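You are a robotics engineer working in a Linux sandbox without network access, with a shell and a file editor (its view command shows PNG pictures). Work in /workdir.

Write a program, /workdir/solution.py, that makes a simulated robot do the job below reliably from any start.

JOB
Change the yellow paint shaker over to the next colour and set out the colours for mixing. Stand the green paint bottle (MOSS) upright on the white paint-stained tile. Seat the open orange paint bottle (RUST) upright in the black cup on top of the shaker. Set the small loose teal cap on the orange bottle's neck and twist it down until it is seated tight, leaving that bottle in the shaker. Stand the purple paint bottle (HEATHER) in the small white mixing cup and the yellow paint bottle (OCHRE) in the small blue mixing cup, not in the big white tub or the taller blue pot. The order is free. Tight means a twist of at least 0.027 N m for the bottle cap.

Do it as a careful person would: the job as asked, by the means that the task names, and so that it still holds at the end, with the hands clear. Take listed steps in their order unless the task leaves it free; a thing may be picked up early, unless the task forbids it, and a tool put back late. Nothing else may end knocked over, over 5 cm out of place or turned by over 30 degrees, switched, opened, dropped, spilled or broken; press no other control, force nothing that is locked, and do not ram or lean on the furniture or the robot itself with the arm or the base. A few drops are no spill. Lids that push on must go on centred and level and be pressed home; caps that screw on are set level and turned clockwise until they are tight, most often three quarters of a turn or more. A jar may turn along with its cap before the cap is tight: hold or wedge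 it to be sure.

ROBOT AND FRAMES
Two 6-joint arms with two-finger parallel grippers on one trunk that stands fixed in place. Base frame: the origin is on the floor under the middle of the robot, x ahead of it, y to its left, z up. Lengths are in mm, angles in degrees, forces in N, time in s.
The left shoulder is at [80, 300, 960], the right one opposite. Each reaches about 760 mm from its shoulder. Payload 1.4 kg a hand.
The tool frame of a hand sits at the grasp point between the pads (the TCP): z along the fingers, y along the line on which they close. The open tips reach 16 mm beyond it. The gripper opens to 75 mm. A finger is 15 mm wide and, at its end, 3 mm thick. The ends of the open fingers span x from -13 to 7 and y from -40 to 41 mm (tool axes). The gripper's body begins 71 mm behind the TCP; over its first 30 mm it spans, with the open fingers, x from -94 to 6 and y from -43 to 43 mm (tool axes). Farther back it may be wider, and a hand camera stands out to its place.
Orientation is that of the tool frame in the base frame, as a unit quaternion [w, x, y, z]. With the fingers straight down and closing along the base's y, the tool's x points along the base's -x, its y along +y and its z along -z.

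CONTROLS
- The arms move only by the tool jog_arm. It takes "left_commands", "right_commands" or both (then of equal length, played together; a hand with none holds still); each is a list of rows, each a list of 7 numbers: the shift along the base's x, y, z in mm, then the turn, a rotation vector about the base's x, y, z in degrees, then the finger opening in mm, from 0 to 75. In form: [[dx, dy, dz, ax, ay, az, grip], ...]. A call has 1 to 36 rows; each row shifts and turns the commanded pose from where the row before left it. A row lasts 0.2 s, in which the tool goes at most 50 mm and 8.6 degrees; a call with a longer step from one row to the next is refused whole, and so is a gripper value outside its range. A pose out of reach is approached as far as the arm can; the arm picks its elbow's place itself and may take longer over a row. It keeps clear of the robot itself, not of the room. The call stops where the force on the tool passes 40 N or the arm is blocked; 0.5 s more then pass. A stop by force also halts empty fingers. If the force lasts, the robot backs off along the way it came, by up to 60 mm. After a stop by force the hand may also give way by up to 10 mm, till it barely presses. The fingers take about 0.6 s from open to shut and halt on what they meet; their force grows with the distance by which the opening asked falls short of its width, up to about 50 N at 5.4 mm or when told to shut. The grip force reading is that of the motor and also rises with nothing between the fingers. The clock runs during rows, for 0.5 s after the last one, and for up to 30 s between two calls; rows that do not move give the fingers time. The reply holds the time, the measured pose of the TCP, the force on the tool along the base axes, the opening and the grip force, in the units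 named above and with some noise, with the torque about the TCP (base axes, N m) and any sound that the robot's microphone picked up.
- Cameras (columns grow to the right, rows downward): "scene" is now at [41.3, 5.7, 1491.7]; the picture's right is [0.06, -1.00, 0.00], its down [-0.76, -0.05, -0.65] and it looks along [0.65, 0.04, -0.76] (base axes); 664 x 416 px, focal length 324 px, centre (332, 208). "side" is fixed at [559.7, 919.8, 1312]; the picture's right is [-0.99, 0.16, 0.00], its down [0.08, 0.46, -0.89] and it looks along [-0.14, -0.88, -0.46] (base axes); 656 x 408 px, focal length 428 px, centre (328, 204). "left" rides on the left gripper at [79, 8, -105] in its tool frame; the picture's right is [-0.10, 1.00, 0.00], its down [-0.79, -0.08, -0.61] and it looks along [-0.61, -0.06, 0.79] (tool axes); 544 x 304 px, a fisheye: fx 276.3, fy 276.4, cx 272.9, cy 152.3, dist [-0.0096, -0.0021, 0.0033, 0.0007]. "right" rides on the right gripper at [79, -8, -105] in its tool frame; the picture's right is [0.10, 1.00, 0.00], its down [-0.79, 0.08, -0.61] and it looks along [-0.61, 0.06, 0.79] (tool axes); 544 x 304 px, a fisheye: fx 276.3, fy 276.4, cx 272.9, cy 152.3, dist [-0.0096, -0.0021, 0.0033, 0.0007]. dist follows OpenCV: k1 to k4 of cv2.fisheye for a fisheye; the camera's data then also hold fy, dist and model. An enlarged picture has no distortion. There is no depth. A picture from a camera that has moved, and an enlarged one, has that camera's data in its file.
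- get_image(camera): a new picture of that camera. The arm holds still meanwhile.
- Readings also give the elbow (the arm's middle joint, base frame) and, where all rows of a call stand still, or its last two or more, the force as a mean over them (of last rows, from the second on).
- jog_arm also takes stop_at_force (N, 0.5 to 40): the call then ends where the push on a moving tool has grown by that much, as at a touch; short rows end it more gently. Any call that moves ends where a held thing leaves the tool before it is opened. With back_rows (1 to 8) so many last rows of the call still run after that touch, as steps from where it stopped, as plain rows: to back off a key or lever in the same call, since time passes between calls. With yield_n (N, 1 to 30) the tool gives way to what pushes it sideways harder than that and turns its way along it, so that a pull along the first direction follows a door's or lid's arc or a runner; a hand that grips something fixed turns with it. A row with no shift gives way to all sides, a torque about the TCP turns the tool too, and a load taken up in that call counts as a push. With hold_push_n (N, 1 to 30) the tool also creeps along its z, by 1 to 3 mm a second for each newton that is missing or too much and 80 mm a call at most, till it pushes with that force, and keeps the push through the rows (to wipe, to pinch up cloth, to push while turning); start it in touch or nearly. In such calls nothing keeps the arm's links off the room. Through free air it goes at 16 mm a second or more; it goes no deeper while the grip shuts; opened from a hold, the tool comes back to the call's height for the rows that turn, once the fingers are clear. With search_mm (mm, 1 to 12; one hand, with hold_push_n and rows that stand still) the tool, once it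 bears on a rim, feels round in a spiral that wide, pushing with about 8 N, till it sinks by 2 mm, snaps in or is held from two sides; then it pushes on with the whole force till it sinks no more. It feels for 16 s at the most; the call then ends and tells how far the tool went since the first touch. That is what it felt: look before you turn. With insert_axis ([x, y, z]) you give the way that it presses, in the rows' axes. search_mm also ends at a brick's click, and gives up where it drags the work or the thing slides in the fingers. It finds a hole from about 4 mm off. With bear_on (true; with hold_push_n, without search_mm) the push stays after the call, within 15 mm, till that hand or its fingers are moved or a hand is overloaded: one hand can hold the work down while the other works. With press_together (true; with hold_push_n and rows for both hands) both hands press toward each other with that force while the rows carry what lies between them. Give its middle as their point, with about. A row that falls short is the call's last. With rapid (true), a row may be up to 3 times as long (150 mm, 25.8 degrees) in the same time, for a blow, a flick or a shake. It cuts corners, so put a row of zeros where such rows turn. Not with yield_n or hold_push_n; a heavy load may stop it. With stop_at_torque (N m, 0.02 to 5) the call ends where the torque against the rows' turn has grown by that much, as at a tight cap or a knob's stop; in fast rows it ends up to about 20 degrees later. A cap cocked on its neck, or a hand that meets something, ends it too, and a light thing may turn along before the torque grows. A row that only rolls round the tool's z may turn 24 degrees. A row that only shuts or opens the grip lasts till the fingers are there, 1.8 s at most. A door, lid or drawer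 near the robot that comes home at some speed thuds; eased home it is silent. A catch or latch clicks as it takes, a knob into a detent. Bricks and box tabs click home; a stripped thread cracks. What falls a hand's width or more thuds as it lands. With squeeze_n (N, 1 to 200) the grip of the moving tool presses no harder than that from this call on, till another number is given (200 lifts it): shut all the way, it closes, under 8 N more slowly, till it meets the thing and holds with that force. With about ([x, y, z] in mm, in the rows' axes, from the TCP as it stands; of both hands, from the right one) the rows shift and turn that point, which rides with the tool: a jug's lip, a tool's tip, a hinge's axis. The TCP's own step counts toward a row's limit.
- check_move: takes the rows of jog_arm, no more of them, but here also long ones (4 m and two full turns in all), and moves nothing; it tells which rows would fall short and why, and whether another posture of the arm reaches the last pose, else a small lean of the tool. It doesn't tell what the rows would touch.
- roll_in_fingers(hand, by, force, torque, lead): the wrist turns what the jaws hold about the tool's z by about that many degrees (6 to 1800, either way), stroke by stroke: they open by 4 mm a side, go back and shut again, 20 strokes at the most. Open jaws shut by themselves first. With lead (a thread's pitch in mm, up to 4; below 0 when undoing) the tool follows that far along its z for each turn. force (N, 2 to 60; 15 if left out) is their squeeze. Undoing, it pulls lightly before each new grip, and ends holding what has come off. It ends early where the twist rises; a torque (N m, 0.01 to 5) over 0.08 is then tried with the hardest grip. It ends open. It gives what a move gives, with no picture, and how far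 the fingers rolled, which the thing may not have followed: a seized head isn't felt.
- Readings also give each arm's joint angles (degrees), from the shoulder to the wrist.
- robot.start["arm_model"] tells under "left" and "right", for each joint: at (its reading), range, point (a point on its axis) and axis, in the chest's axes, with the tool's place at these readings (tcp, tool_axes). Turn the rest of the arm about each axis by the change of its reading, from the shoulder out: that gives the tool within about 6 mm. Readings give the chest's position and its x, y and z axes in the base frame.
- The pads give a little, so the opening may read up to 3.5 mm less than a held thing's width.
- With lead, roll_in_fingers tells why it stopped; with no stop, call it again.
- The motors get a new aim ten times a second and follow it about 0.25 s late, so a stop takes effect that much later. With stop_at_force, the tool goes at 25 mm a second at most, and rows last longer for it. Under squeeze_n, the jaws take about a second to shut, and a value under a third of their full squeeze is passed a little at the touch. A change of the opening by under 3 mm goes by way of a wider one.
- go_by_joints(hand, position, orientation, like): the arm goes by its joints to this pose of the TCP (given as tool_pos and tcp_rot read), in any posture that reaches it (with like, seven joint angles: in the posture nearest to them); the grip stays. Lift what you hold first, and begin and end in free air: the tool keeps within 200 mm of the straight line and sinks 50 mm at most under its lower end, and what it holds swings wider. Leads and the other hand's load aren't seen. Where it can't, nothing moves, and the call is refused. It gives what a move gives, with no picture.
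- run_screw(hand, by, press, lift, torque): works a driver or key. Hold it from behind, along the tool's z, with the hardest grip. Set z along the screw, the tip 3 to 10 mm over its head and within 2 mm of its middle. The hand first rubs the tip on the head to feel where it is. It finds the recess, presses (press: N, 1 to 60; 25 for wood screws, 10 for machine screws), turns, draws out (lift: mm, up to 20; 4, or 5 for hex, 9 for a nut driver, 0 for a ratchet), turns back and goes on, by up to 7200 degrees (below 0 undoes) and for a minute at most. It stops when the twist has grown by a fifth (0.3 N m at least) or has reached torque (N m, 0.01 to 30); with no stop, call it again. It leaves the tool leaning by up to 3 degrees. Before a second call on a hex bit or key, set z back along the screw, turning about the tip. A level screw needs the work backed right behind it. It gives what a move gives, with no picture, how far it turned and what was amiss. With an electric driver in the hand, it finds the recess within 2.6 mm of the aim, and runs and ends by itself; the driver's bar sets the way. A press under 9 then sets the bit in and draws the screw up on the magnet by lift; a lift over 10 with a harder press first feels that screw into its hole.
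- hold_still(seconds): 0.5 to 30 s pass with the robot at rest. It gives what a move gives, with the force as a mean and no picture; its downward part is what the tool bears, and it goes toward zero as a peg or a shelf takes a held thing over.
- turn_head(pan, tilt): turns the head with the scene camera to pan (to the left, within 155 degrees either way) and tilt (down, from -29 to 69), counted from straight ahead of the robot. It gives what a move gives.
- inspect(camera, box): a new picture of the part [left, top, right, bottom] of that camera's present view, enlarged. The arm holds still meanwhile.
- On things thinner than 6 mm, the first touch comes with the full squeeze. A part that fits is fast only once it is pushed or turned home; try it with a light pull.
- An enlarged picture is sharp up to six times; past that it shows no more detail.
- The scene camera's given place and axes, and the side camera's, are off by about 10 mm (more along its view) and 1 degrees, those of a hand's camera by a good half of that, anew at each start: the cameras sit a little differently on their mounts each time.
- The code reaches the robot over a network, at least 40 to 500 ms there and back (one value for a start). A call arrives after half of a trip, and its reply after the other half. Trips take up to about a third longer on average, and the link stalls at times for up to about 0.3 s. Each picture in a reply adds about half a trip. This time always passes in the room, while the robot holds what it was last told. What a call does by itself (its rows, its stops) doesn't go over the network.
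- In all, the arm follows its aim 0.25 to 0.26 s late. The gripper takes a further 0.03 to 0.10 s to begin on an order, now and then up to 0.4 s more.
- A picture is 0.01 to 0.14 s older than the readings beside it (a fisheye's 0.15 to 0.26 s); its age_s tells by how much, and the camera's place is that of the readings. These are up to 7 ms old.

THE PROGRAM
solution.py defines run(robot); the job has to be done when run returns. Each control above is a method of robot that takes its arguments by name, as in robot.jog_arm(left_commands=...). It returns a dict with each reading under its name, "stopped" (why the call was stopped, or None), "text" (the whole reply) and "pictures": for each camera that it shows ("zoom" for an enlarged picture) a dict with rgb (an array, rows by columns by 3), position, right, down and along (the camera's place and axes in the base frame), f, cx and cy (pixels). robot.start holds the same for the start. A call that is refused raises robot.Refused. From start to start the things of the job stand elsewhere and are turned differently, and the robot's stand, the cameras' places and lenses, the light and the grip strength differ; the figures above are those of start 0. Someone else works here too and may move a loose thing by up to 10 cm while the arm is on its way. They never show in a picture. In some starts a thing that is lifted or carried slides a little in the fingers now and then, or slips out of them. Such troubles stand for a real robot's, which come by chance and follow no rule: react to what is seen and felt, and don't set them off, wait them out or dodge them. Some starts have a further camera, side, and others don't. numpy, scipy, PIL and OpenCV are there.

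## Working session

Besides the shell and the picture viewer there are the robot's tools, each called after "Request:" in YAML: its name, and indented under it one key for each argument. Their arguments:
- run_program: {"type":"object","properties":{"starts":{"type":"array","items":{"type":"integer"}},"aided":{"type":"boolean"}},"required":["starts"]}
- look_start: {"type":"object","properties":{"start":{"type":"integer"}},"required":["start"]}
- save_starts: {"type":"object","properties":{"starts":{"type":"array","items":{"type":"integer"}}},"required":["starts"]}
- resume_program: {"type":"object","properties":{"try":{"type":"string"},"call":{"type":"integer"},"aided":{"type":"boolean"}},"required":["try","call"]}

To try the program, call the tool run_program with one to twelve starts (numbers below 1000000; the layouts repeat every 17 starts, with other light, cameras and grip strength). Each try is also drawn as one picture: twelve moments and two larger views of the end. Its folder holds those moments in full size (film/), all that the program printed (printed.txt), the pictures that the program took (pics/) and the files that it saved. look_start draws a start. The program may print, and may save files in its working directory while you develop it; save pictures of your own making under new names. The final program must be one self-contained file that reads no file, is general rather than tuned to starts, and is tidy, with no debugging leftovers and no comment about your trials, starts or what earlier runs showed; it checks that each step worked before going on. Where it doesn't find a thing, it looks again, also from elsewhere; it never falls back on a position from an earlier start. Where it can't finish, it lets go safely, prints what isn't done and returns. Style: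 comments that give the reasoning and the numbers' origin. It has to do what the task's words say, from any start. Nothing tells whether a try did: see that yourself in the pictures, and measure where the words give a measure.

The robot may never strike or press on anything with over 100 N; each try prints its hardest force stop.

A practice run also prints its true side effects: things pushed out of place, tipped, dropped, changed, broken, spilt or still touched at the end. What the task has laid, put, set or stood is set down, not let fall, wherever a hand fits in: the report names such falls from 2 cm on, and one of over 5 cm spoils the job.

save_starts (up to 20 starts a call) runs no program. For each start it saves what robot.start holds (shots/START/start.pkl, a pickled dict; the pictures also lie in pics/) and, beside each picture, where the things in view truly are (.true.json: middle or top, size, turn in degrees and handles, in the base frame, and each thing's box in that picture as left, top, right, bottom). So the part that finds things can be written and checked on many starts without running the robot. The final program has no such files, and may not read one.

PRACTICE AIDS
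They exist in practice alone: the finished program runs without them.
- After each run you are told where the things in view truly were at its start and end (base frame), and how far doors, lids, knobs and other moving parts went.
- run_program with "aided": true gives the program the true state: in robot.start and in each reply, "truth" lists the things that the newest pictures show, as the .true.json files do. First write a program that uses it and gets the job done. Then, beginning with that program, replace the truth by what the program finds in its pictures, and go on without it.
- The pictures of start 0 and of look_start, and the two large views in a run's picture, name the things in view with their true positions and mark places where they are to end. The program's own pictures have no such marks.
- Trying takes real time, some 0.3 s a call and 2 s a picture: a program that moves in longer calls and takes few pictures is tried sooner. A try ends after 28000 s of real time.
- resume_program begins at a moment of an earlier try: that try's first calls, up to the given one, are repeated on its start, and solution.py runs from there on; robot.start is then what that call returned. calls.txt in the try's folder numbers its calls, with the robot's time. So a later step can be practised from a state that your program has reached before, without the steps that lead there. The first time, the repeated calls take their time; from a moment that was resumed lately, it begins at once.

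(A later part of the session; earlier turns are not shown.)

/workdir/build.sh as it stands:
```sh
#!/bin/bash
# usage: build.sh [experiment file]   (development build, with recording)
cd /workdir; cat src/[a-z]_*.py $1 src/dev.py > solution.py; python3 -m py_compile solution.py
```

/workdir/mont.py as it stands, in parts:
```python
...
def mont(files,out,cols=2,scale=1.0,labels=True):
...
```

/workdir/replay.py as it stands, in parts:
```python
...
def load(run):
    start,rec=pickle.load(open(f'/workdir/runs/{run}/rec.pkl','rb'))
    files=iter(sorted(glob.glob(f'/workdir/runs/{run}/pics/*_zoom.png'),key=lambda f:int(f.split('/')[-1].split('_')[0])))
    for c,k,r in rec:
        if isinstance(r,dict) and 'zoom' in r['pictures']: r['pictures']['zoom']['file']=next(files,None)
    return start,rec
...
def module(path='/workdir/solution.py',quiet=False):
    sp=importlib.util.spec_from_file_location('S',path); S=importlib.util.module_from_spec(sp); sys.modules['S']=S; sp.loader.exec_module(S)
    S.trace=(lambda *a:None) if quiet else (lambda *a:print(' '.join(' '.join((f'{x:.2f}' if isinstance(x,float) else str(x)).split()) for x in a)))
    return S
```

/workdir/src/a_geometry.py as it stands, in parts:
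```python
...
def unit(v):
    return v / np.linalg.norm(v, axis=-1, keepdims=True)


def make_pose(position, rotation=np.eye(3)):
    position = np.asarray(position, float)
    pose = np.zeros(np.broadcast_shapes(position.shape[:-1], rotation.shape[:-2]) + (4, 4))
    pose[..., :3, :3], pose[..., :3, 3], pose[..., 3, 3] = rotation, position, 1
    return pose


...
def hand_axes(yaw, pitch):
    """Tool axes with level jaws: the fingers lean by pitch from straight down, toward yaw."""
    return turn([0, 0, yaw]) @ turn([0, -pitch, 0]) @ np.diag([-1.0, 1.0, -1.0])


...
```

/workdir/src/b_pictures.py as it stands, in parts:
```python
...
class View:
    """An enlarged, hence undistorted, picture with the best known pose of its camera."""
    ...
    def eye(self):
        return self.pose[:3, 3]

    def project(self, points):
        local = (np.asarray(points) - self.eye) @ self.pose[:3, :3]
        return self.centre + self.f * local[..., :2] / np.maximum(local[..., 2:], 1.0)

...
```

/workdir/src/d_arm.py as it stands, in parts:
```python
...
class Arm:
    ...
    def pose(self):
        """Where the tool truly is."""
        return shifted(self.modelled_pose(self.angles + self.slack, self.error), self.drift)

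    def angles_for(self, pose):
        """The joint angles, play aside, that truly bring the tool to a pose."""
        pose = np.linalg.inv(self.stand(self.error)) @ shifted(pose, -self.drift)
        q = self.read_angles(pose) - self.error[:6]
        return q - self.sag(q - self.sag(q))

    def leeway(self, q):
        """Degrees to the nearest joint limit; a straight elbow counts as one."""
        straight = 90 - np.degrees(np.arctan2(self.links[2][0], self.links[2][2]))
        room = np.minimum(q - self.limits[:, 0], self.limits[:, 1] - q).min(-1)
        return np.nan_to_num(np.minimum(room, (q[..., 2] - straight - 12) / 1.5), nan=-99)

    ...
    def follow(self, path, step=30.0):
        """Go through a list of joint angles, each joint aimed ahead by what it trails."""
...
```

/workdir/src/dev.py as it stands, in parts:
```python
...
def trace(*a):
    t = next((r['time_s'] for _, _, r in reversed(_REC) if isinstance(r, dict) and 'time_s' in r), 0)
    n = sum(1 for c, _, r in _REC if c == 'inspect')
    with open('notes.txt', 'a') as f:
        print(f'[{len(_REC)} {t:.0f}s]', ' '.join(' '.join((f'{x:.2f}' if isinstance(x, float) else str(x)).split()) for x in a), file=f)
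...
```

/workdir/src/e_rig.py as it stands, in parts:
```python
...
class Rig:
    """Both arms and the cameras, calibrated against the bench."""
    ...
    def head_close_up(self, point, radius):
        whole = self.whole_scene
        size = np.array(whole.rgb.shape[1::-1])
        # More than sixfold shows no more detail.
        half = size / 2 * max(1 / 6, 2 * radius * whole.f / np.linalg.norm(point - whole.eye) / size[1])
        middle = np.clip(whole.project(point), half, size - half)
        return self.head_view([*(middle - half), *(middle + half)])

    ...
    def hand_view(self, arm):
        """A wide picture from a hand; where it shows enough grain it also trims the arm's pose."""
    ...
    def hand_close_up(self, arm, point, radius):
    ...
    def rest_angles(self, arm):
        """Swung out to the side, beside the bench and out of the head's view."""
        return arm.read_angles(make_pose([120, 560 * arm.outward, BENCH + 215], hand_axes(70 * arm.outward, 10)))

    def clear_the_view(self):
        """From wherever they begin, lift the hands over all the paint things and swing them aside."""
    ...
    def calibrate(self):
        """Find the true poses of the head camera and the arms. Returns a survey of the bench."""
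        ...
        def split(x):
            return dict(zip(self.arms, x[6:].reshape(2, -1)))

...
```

View /workdir/v/a.png

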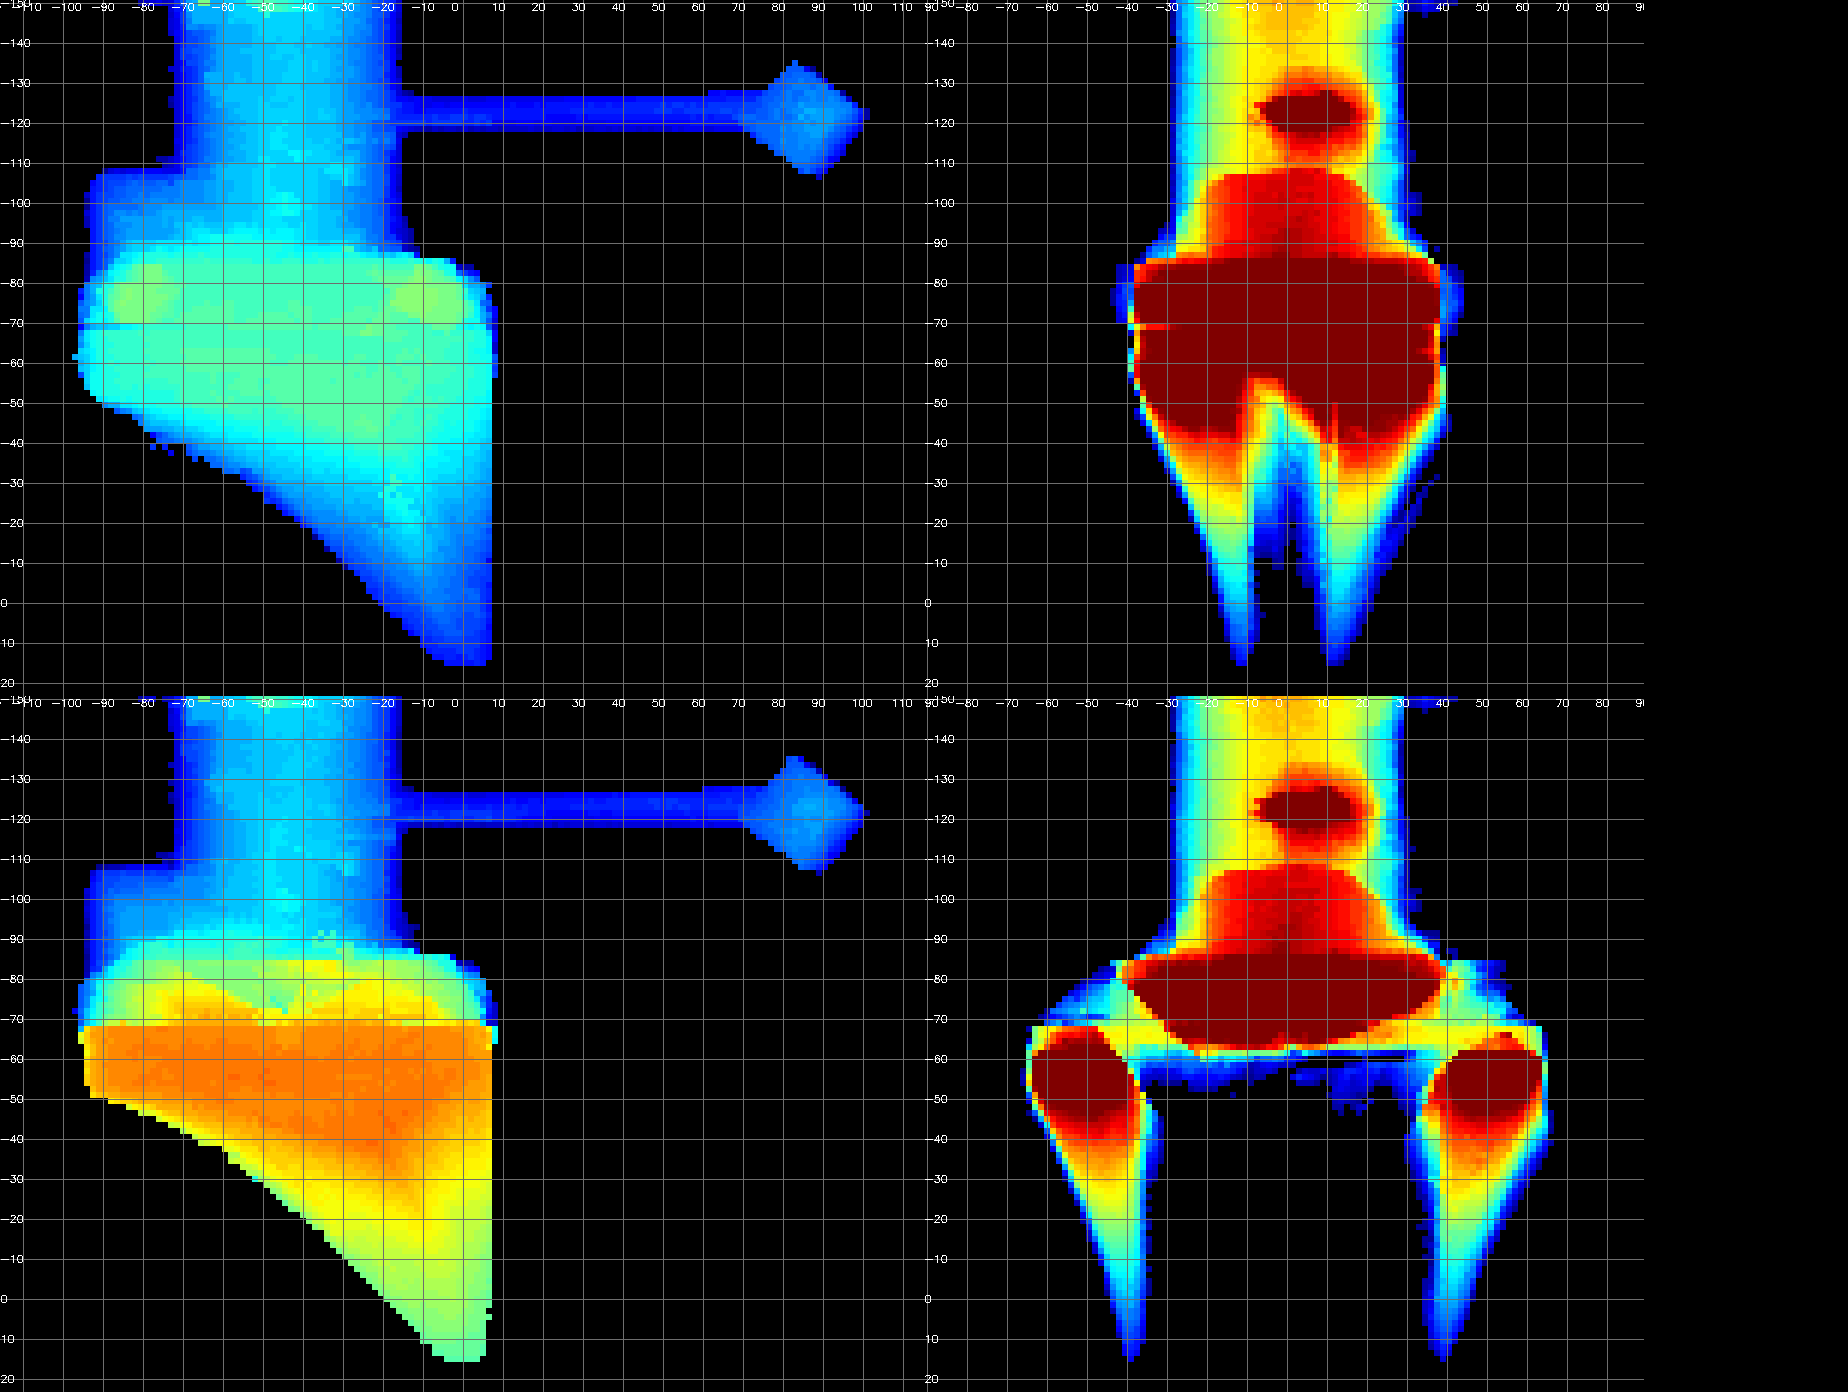

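```bash
cd /workdir && cat > exp/common.py <<'EOF'

def true_things(robot, rig):
    T={}
    for c,k,r in _REC:
        if isinstance(r,dict):
            tr=r.get('truth') or []
            for t in (tr['things'] if isinstance(tr,dict) else tr):
                if 'foot_top_z' in t: T[(t['name'],tuple(np.round(np.array(t['centre'][:2])/15)),round(t['foot_top_z'][0]/20))]=t
    foot=lambda t:np.array([*t['centre'][:2],t['foot_top_z'][0]])
    by=lambda n:sorted([foot(t) for t in T.values() if t['name']==n],key=lambda p:p[1])
    B=by('paint bottle'); C=by('mixing cup'); g=[b for b in B if b[2]>850][0]; B=[b for b in B if b[2]<850]
    return dict(green=g,purple=B[0],yellow=B[1],orange=B[2],white=C[0],blue=C[1],tile=by('palette tile')[0],shaker=by('paint shaker')[0],cap=[c for c in by('bottle cap') if c[2]<820][0])
EOF
cat > exp/e3.py <<'EOF'
def run(robot):
    import pickle
    rig=Rig(robot); rig.clear_the_view(); survey=rig.calibrate()
    T=true_things(robot,rig); trace(T); out=[('survey',v) for v in survey]
    for n,p in T.items():
        if n!='shaker': out.append((n,rig.head_close_up(p+[0,0,20],50)))
    def at(arm,p,pitch,dyaw=0):
        az=np.degrees(np.arctan2(*(p-arm.shoulder)[1::-1]))
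        for pit in range(pitch,80,5):
            P=make_pose(p,hand_axes(az+dyaw,pit))
            if arm.leeway(arm.angles_for(P))>3: return P
    for arm,names in((rig.left,'tile orange cap green'),(rig.right,'purple white yellow blue')):
        for n in names.split():
            p=T[n]; hi=at(arm,np.r_[p[:2],1000 if arm is rig.left else 940],30); arm.follow([arm.angles_for(hi)],40)
            out.append((n,rig.hand_view(arm))); out.append((n,rig.hand_close_up(arm,p+[0,0,25],80 if n=='tile' else 50)))
            if n=='green':
                for p,yaw,pit,what in(([450,60,1000],50,60,''),([470,90,900],50,60,'green'),([470,90,880],50,70,'green'),([450,60,1000],50,60,'')):
                    a=rig.right
                    if not what and a.pose[1,3]<-400: arm.follow([rig.rest_angles(arm)],40)
                    a.follow([a.angles_for(make_pose(T['green']*[1,1,0]-[520,150,0]+p,hand_axes(yaw,pit)))],40)
                    if what: out.append((n,rig.hand_view(a))); out.append((n,rig.hand_close_up(a,T[n]+[0,0,0],60)))
        if arm is rig.right: arm.follow([rig.rest_angles(arm)],40)
    pickle.dump((T,[(n,vars(v)) for n,v in out]),open('views.pkl','wb'))
EOF
./build.sh "exp/common.py exp/e3.py"
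```

```text
(no output)
```

Request:
run_program:
  starts: [0,2,6,9,12,15]
  aided: true

```text
start 0: the program ran to its end; ended at 123 s after 89 calls; force stops 0; side effects: none; picture: runs/008_start0/film.png
truly, at the start (base frame, mm): paint bottle middle [520.0, 150.0, 900.0], turned -90.0 degrees; palette tile middle [538.0, 426.0, 803.0], turned -11.0 degrees; paint bottle middle [512.0, 240.0, 834.0], turned -106.0 degrees; paint shaker cup top [520.0, 150.0, 866.0], turned -90.0 degrees; paint bottle middle [480.0, -400.0, 834.0], turned -90.0 degrees; mixing cup middle [633.0, -426.0, 821.0], turned 66.0 degrees; paint bottle middle [480.0, -260.0, 834.0], turned -90.0 degrees; mixing cup middle [648.0, -121.0, 821.0], turned 20.0 degrees; bottle cap middle [480.0, -260.0, 863.0], turned -90.0 degrees; bottle cap middle [460.0, 250.0, 811.0], turned -90.0 degrees; bottle cap middle [520.0, 150.0, 929.0], turned -90.0 degrees; shaker cup middle [520.0, 150.0, 865.0], slid to -0.0 (shut 0.0, open 4.0); paint shaker middle [520.0, 150.0, 828.0], turned -90.0 degrees; bottle cap middle [480.0, -400.0, 863.0], turned -90.0 degrees
truly, at the end (base frame, mm): paint bottle middle [520.0, 150.0, 900.0], turned -90.0 degrees; palette tile middle [538.0, 426.0, 803.0], turned -11.0 degrees; paint bottle middle [512.0, 240.0, 834.0], turned -106.0 degrees; paint shaker cup top [520.0, 150.0, 866.0], turned -90.0 degrees; paint bottle middle [480.0, -400.0, 834.0], turned -90.0 degrees; mixing cup middle [633.0, -426.0, 821.0], turned 66.0 degrees; paint bottle middle [480.0, -260.0, 834.0], turned -90.0 degrees; mixing cup middle [648.0, -121.0, 821.0], turned 20.0 degrees; bottle cap middle [480.0, -400.0, 863.0], turned -90.0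 degrees
truly, parts that move: shaker cup slides from 0 (shut) to 4 (open) mm: -0 at the start, -0 to -0 on the way, -0 at the end

start 2: the program ran to its end; ended at 119 s after 89 calls; force stops 0; side effects: none; picture: runs/008_start2/film.png
truly, at the start (base frame, mm): paint bottle middle [520.0, 150.0, 900.0], turned -90.0 degrees; palette tile middle [506.0, 383.0, 803.0], turned 147.0 degrees; paint bottle middle [497.0, 242.0, 834.0], turned 173.0 degrees; paint shaker cup top [520.0, 150.0, 866.0], turned -90.0 degrees; paint bottle middle [480.0, -400.0, 834.0], turned -90.0 degrees; mixing cup middle [525.0, -458.0, 821.0], turned 7.0 degrees; paint bottle middle [480.0, -260.0, 834.0], turned -90.0 degrees; mixing cup middle [567.0, -119.0, 821.0], turned 49.0 degrees; bottle cap middle [460.0, 250.0, 811.0], turned -90.0 degrees; bottle cap middle [520.0, 150.0, 929.0], turned -90.0 degrees; shaker cup middle [520.0, 150.0, 865.0], slid to -0.0 (shut 0.0, open 4.0); bottle cap middle [480.0, -260.0, 863.0], turned -90.0 degrees; paint shaker middle [520.0, 150.0, 828.0], turned -90.0 degrees; bottle cap middle [480.0, -400.0, 863.0], turned -90.0 degrees
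truly, at the end (base frame, mm): paint bottle middle [520.0, 150.0, 900.0], turned -90.0 degrees; palette tile middle [506.0, 383.0, 803.0], turned 147.0 degrees; paint bottle middle [497.0, 242.0, 834.0], turned 173.0 degrees; paint shaker cup top [520.0, 150.0, 866.0], turned -90.0 degrees; paint bottle middle [480.0, -400.0, 834.0], turned -90.0 degrees; mixing cup middle [525.0, -458.0, 821.0], turned 7.0 degrees; paint bottle middle [480.0, -260.0, 834.0], turned -90.0 degrees; mixing cup middle [567.0, -119.0, 821.0], turned 49.0 degrees; bottle cap middle [480.0, -400.0, 863.0], turned -90.0 degrees
truly, parts that move: shaker cup slides from 0 (shut) to 4 (open) mm: -0 at the start, -0 to -0 on the way, -0 at the end; top bench drawer unit drawer slides from 0 (shut) to 475 (open) mm: 0 at the start, 0 to 0 on the way, 0 at the end

start 6: the program ran to its end; ended at 122 s after 89 calls; force stops 0; side effects: none; picture: runs/008_start6/film.png
truly, at the start (base frame, mm): paint bottle middle [520.0, 150.0, 900.0], turned -90.0 degrees; palette tile middle [408.0, 390.0, 803.0], turned -174.0 degrees; paint bottle middle [519.0, 243.0, 834.0], turned 17.0 degrees; paint shaker cup top [520.0, 150.0, 866.0], turned -90.0 degrees; paint bottle middle [480.0, -400.0, 834.0], turned -90.0 degrees; mixing cup middle [642.0, -384.0, 821.0], turned -77.0 degrees; paint bottle middle [480.0, -260.0, 834.0], turned -90.0 degrees; mixing cup middle [594.0, -219.0, 821.0], turned -31.0 degrees; bottle cap middle [460.0, 250.0, 811.0], turned -90.0 degrees; bottle cap middle [520.0, 150.0, 929.0], turned -90.0 degrees; shaker cup middle [520.0, 150.0, 865.0], slid to -0.0 (shut 0.0, open 4.0); bottle cap middle [480.0, -260.0, 863.0], turned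 -90.0 degrees; paint shaker middle [520.0, 150.0, 828.0], turned -90.0 degrees; bottle cap middle [480.0, -400.0, 863.0], turned -90.0 degrees
truly, at the end (base frame, mm): paint bottle middle [520.0, 150.0, 900.0], turned -90.0 degrees; palette tile middle [408.0, 390.0, 803.0], turned -174.0 degrees; paint bottle middle [519.0, 243.0, 834.0], turned 17.0 degrees; paint shaker cup top [520.0, 150.0, 866.0], turned -90.0 degrees; paint bottle middle [480.0, -400.0, 834.0], turned -90.0 degrees; mixing cup middle [642.0, -384.0, 821.0], turned -77.0 degrees; paint bottle middle [480.0, -260.0, 834.0], turned -90.0 degrees; mixing cup middle [594.0, -219.0, 821.0], turned -31.0 degrees; bottle cap middle [480.0, -400.0, 863.0], turned -90.0 degrees
truly, parts that move: shaker cup slides from 0 (shut) to 4 (open) mm: -0 at the start, -0 to -0 on the way, -0 at the end

start 9: the program ran to its end; ended at 129 s after 87 calls; force stops 0; side effects: none; picture: runs/008_start9/film.png
truly, at the start (base frame, mm): paint bottle middle [520.0, 200.0, 900.0], turned -90.0 degrees; palette tile middle [477.0, 501.0, 803.0], turned -24.0 degrees; paint bottle middle [545.0, 284.0, 834.0], turned 160.0 degrees; paint shaker cup top [520.0, 200.0, 866.0], turned -90.0 degrees; paint bottle middle [480.0, -350.0, 834.0], turned -90.0 degrees; mixing cup middle [471.0, -272.0, 821.0], turned -163.0 degrees; paint bottle middle [480.0, -210.0, 834.0], turned -90.0 degrees; mixing cup middle [586.0, -45.0, 821.0], turned 17.0 degrees; bottle cap middle [480.0, -350.0, 863.0], turned -90.0 degrees; bottle cap middle [480.0, -210.0, 863.0], turned -90.0 degrees; bottle cap middle [460.0, 300.0, 811.0], turned -90.0 degrees; bottle cap middle [520.0,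 200.0, 929.0], turned -90.0 degrees; top bench drawer unit drawer middle [643.0, -80.0, 623.0], slid to 0.0 (shut 0.0, open 475.0); shaker cup middle [520.0, 200.0, 865.0], slid to -0.0 (shut 0.0, open 4.0); paint shaker middle [520.0, 200.0, 828.0], turned -90.0 degrees
truly, at the end (base frame, mm): paint bottle middle [520.0, 200.0, 900.0], turned -90.0 degrees; palette tile middle [477.0, 501.0, 803.0], turned -24.0 degrees; paint bottle middle [545.0, 284.0, 834.0], turned 160.0 degrees; paint shaker cup top [520.0, 200.0, 866.0], turned -90.0 degrees; paint bottle middle [480.0, -350.0, 834.0], turned -90.0 degrees; mixing cup middle [471.0, -272.0, 821.0], turned -163.0 degrees; paint bottle middle [480.0, -210.0, 834.0], turned -90.0 degrees; mixing cup middle [586.0, -45.0, 821.0], turned 17.0 degrees; bottle cap middle [480.0, -350.0, 863.0], turned -90.0 degrees
truly, parts that move: top bench drawer unit drawer slides from 0 (shut) to 475 (open) mm: 0 at the start, 0 to 0 on the way, 0 at the end; shaker cup slides from 0 (shut) to 4 (open) mm: -0 at the start, -0 to -0 on the way, -0 at the end

start 12: the program ran to its end; ended at 123 s after 89 calls; force stops 0; side effects: none; picture: runs/008_start12/film.png
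truly, at the start (base frame, mm): paint bottle middle [520.0, 200.0, 900.0], turned -90.0 degrees; palette tile middle [501.0, 427.0, 803.0], turned 67.0 degrees; paint bottle middle [511.0, 282.0, 834.0], turned 50.0 degrees; paint shaker cup top [520.0, 200.0, 866.0], turned -90.0 degrees; paint bottle middle [480.0, -350.0, 834.0], turned -90.0 degrees; mixing cup middle [673.0, -385.0, 821.0], turned -107.0 degrees; paint bottle middle [480.0, -210.0, 834.0], turned -90.0 degrees; mixing cup middle [663.0, -184.0, 821.0], turned 48.0 degrees; bottle cap middle [520.0, 200.0, 929.0], turned -90.0 degrees; bottle cap middle [460.0, 300.0, 811.0], turned -90.0 degrees; shaker cup middle [520.0, 200.0, 865.0], slid to -0.0 (shut 0.0, open 4.0); bottle cap middle [480.0, -210.0, 863.0], turned -90.0 degrees; paint shaker middle [520.0, 200.0, 828.0], turned -90.0 degrees; bottle cap middle [480.0, -350.0, 863.0], turned -90.0 degrees
truly, at the end (base frame, mm): paint bottle middle [520.0, 200.0, 900.0], turned -90.0 degrees; palette tile middle [501.0, 427.0, 803.0], turned 67.0 degrees; paint bottle middle [511.0, 282.0, 834.0], turned 50.0 degrees; paint shaker cup top [520.0, 200.0, 866.0], turned -90.0 degrees; paint bottle middle [480.0, -350.0, 834.0], turned -90.0 degrees; mixing cup middle [673.0, -385.0, 821.0], turned -107.0 degrees; paint bottle middle [480.0, -210.0, 834.0], turned -90.0 degrees; mixing cup middle [663.0, -184.0, 821.0], turned 48.0 degrees; bottle cap middle [480.0, -350.0, 863.0], turned -90.0 degrees
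truly, parts that move: shaker cup slides from 0 (shut) to 4 (open) mm: -0 at the start, -0 to -0 on the way, -0 at the end; top bench drawer unit drawer slides from 0 (shut) to 475 (open) mm: 0 at the start, 0 to 0 on the way, 0 at the end

start 15: the program ran to its end; ended at 149 s after 89 calls; force stops 0; side effects: none; picture: runs/008_start15/film.png
truly, at the start (base frame, mm): paint bottle middle [470.0, 200.0, 900.0], turned -90.0 degrees; palette tile middle [351.0, 414.0, 803.0], turned -67.0 degrees; paint bottle middle [527.0, 376.0, 834.0], turned -165.0 degrees; paint shaker cup top [470.0, 200.0, 866.0], turned -90.0 degrees; paint bottle middle [430.0, -350.0, 834.0], turned -90.0 degrees; mixing cup middle [641.0, -333.0, 821.0], turned -58.0 degrees; paint bottle middle [430.0, -210.0, 834.0], turned -90.0 degrees; mixing cup middle [451.0, -84.0, 821.0], turned -11.0 degrees; bottle cap middle [430.0, -350.0, 863.0], turned -90.0 degrees; bottle cap middle [430.0, -210.0, 863.0], turned -90.0 degrees; bottle cap middle [410.0, 300.0, 811.0], turned -90.0 degrees; bottle cap middle [470.0, 200.0, 929.0], turned -90.0 degrees; shaker cup middle [470.0, 200.0, 865.0], slid to -0.0 (shut 0.0, open 4.0); paint shaker middle [470.0, 200.0, 828.0], turned -90.0 degrees; craft stick middle [810.0, -300.0, 801.0], turned -2.0 degrees; craft stick middle [814.0, -323.0, 801.0], turned 2.0 degrees
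truly, at the end (base frame, mm): paint bottle middle [470.0, 200.0, 900.0], turned -90.0 degrees; palette tile middle [351.0, 414.0, 803.0], turned -67.0 degrees; paint bottle middle [527.0, 376.0, 834.0], turned -165.0 degrees; paint shaker cup top [470.0, 200.0, 866.0], turned -90.0 degrees; paint bottle middle [430.0, -350.0, 834.0], turned -90.0 degrees; mixing cup middle [641.0, -333.0, 821.0], turned -58.0 degrees; paint bottle middle [430.0, -210.0, 834.0], turned -90.0 degrees; mixing cup middle [451.0, -84.0, 821.0], turned -11.0 degrees; bottle cap middle [430.0, -350.0, 863.0], turned -90.0 degrees; bottle cap middle [410.0, 300.0, 811.0], turned -90.0 degrees
truly, parts that move: shaker cup slides from 0 (shut) to 4 (open) mm: -0 at the start, -0 to -0 on the way, -0 at the end
```

```bash
cd /workdir && grep -h -E "reg|head|shots" runs/008_start{0,9,15}/notes.txt | cut -c1-150; cat > vw.py <<'EOF'
import replay,pickle,numpy as np,cv2,mont
S=replay.module(quiet=True)
def views(s,run='008'):
    T,V=pickle.load(open(f'/workdir/runs/{run}_start{s}/views.pkl','rb')); out=[]
    for n,d in V:
        v=S.View.__new__(S.View); vars(v).update(d); out.append((n,v))
    return T,out
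EOF
python3 -c "
from vw import *
T,V=views(0)
H=[v for n,v in V if v.camera!='scene']
mont.mont([(v.rgb*v.gain).clip(0,255).astype(np.uint8)[...,::-1] for v in H[1::2]],'v/a.png',4,0.85)
"
```

```text
[30 44s] calibration shots left 8
[47 76s] calibration shots right 8
[47 76s] head [-1.03 10.36 10.43 -0.12 0.23 -0.49] rms 0.80 tips [ 0.59 0.31 -1.73 0.98 0.49 0.71 -0.19 -0.61]
[57 82s] reg left [-0.42 -0.27 -0.95] [-0.46 -0.11 -0.95]
[60 84s] reg left [ 0.5 -0.18 0.62] [ 0.06 -0.2 -0.33]
[63 86s] reg left [ 0.37 -0.32 0.87] [ 0.45 -0.36 0.54]
[66 88s] reg left [-0.83 0.63 -0.4 ] [-0.38 0.27 0.14]
[71 101s] reg right [-0.07 0.01 1.77] [-0.03 -0.03 1.77]
[74 103s] reg right [-0.46 0.1 -0.12] [-0.23 -0.21 1.66]
[78 109s] reg right [ 0.26 0.51 -1.12] [0.03 0.31 0.53]
[81 111s] reg right [-2.69 0.67 -2.44] [-2.66 0.96 -1.9 ]
[84 114s] reg right [ 2.88 -0.8 1.97] [0.22 0.16 0.07]
[87 117s] reg right [-1.8 -0.29 -2.69] [-1.52 -0.32 -2.61]
[28 46s] calibration shots left 6
[45 80s] calibration shots right 5
[45 80s] head [ -6.99 -12.57 4.76 -0.98 0.22 1.29] rms 0.82 tips [ 1.13 -0.53 -1.04 0.22 0.44 0.19 -0.91 -0.03]
[55 86s] reg left [-1.44 -1.8 -1.24] [-1.89 -0.86 -1.25]
[58 89s] reg left [1.6 0.43 0.42] [-0.29 -0.43 -0.83]
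[61 91s] reg left [0.59 0.26 1.53] [ 0.3 -0.43 0.7 ]
[64 94s] reg left [-0.88 0.48 -1.19] [-0.58 0.04 -0.49]
[69 107s] reg right [ 0.66 -0.13 0.99] [ 0.66 -0.13 0.99]
[72 109s] reg right [-0.03 -0.2 0.46] [ 0.63 -0.34 1.45]
[76 115s] reg right [-0.28 1.36 -0.87] [0.35 1.03 0.58]
[79 117s] reg right [-0.12 -0.26 0.12] [0.23 0.77 0.71]
[82 120s] reg right [-0.05 -0.23 -0.07] [0.17 0.54 0.64]
[85 123s] reg right [-0.7 -0.6 -1.38] [-0.52 -0.06 -0.74]
[30 53s] calibration shots left 6
[47 90s] calibration shots right 5
[47 90s] head [ 3.03 15.26 -17.26 -0.67 -1.25 -0.28] rms 0.78 tips [-0.18 0.26 0.33 -0.05 0.13 -0.07 0.16 0.12]
[57 98s] reg left [0.34 0.31 1.63] [0.34 0.31 1.63]
[60 102s] reg left [-0.29 -0.07 -2.02] [ 0.04 0.27 -0.39]
[63 105s] reg left [ 0.72 -0.1 1.72] [0.76 0.25 1.32]
[66 108s] reg left [-0.1 -0.81 -0.51] [0.85 0.21 0.82]
[71 122s] reg right [ 0.6 -1.02 0.99] [-0.27 -0.31 0.97]
[74 124s] reg right [ 0.77 -0.48 -0.26] [-0.19 -0.22 0.69]
[78 132s] reg right [0.49 0.05 0.23] [ 0.29 -0.27 0.92]
[81 136s] reg right [-1.79 -0.49 -2.03] [-1.5 -0.76 -1.11]
[84 140s] reg right [1.94 0.83 2.27] [ 0.53 -0.31 1.17]
[87 143s] reg right [-0.67 0.72 -0.7 ] [ 0.33 -0.43 0.48]
```

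View /workdir/v/a.png

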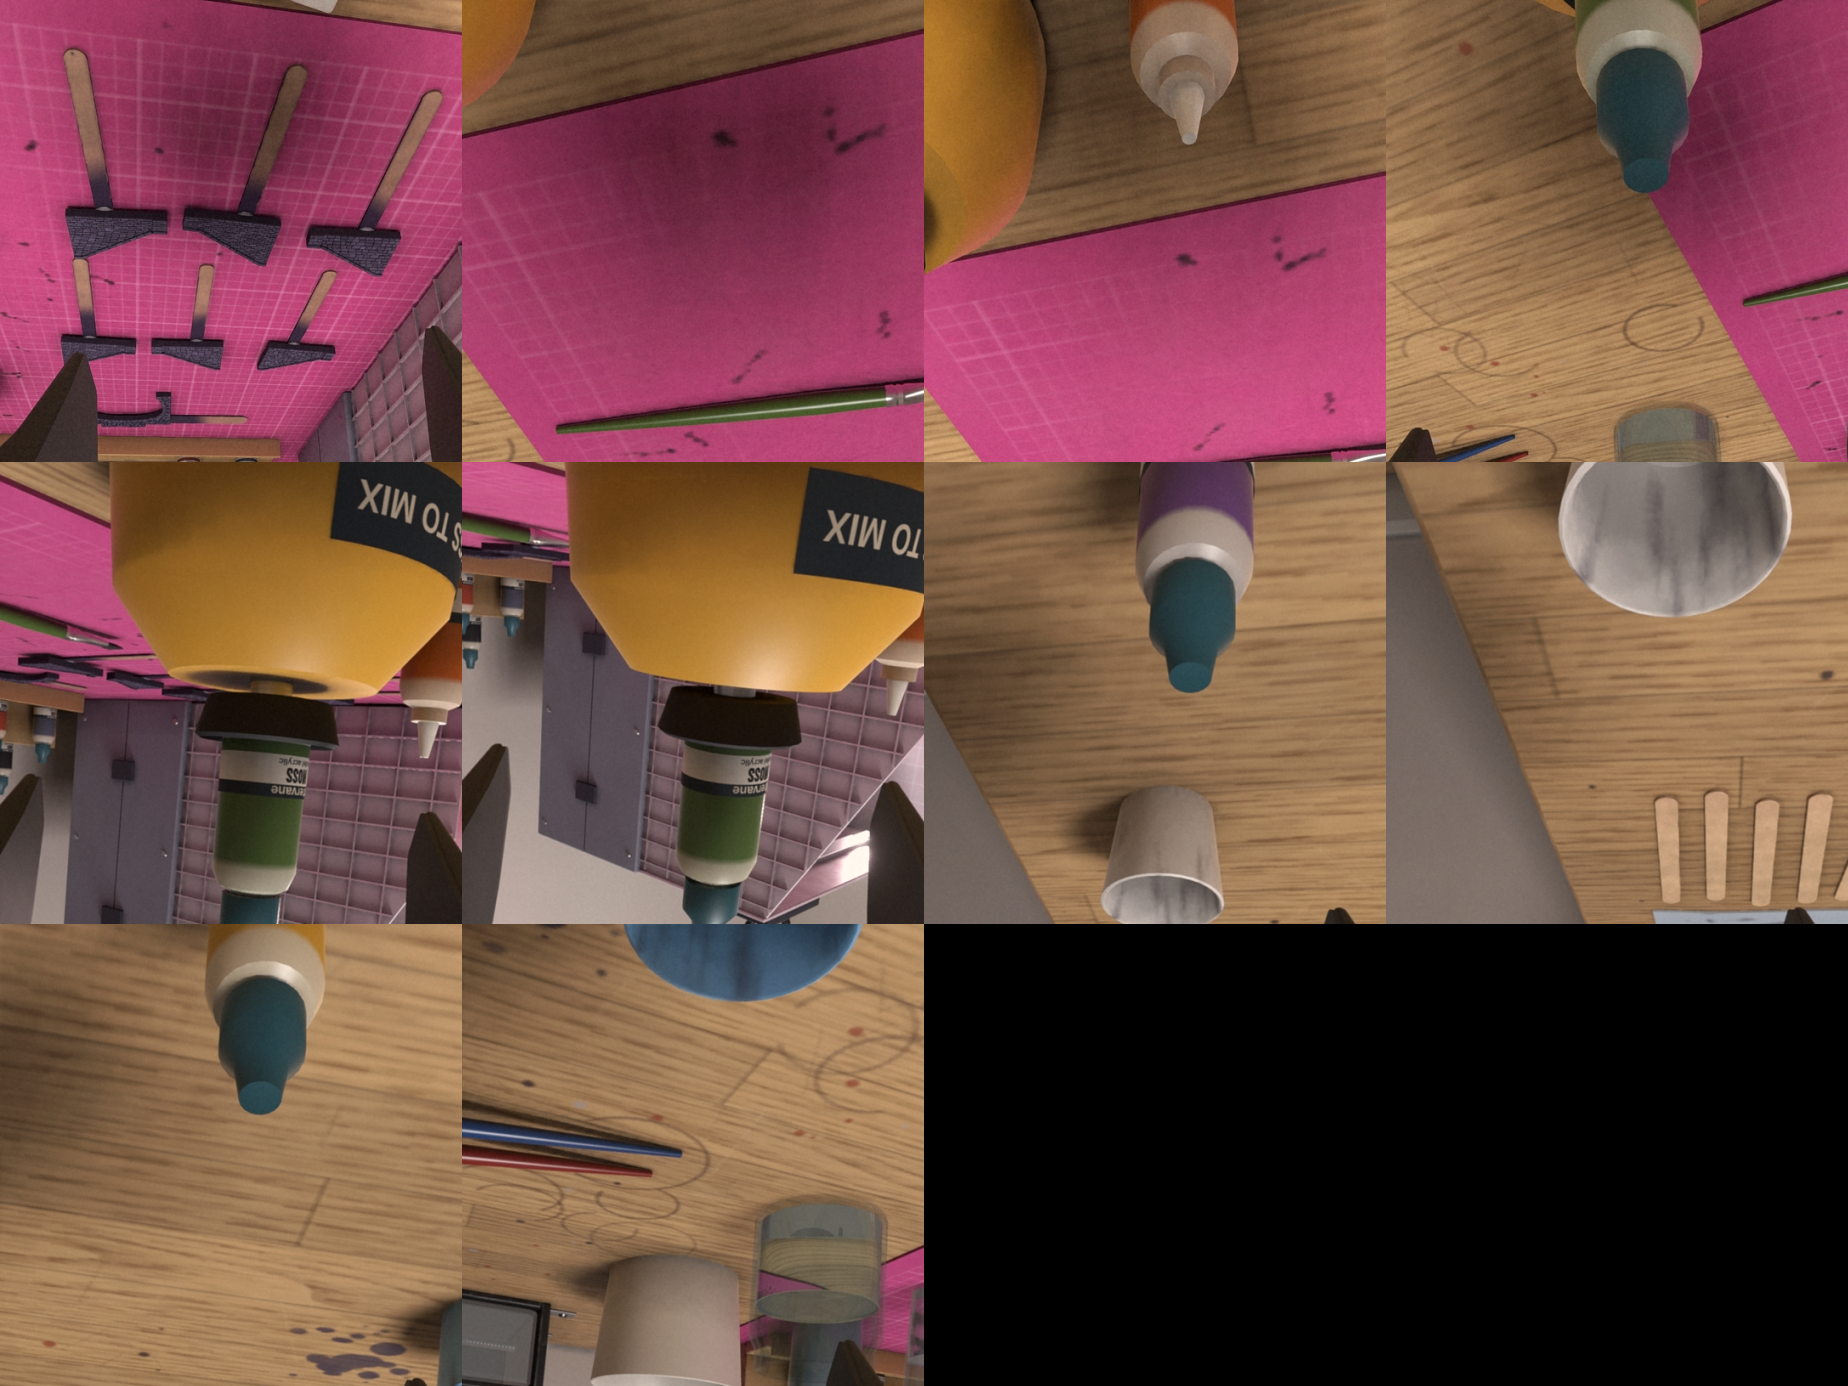

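```bash
cd /workdir && cat > t_prof.py <<'EOF'
from vw import *
def rect(v,p,r,z0,z1,k=8):
    d=S.unit((p-v.eye)*[1,1,0]); s=np.cross(d,S.UP)
    a,z=np.meshgrid(np.arange(-r,r,1/k),np.arange(z1,z0,-1/k))
    u=v.project(p+a[...,None]*s+z[...,None]*S.UP).astype(np.float32)
    im=cv2.remap((255*((v.rgb*v.gain).clip(0,255)/255)**0.75).astype(np.uint8)[...,::-1],u,None,cv2.INTER_CUBIC); o=im.copy()
    for t in range(-100,200,5):
        y=int((z1-t)*k); x=int((t+r)*k); cv2.line(o,(0,y),(2000,y),(0,255,0)); cv2.line(o,(x,0),(x,2000),(0,255,0))
    im=cv2.addWeighted(im,0.75,o,0.25,0)
    for t in range(-100,200,10): cv2.putText(im,str(t),(0,int((z1-t)*k)+4),0,0.45,(255,255,255)); cv2.putText(im,str(t),(int((t+r)*k)-8,12),0,0.45,(255,255,255))
    print('eye rel',np.linalg.norm((v.eye-p)[:2]),v.eye[2]-p[2]); return im
T,V=views(0); G=[v for n,v in V if n=='green' and v.camera=='right']
mont.mont([rect(G[3],T['shaker'],55,-10,145,7),rect(G[0],T['green'],22,-15,80,11),rect(G[2],T['orange'],22,-15,80,11)],'v/a.png',3,0.85)
EOF
python3 t_prof.py
```

```text
eye rel 207.4521327491799 40.02922100794194
eye rel 213.022590406484 18.189754597151023
eye rel 280.117760201965 39.5916393518944
```

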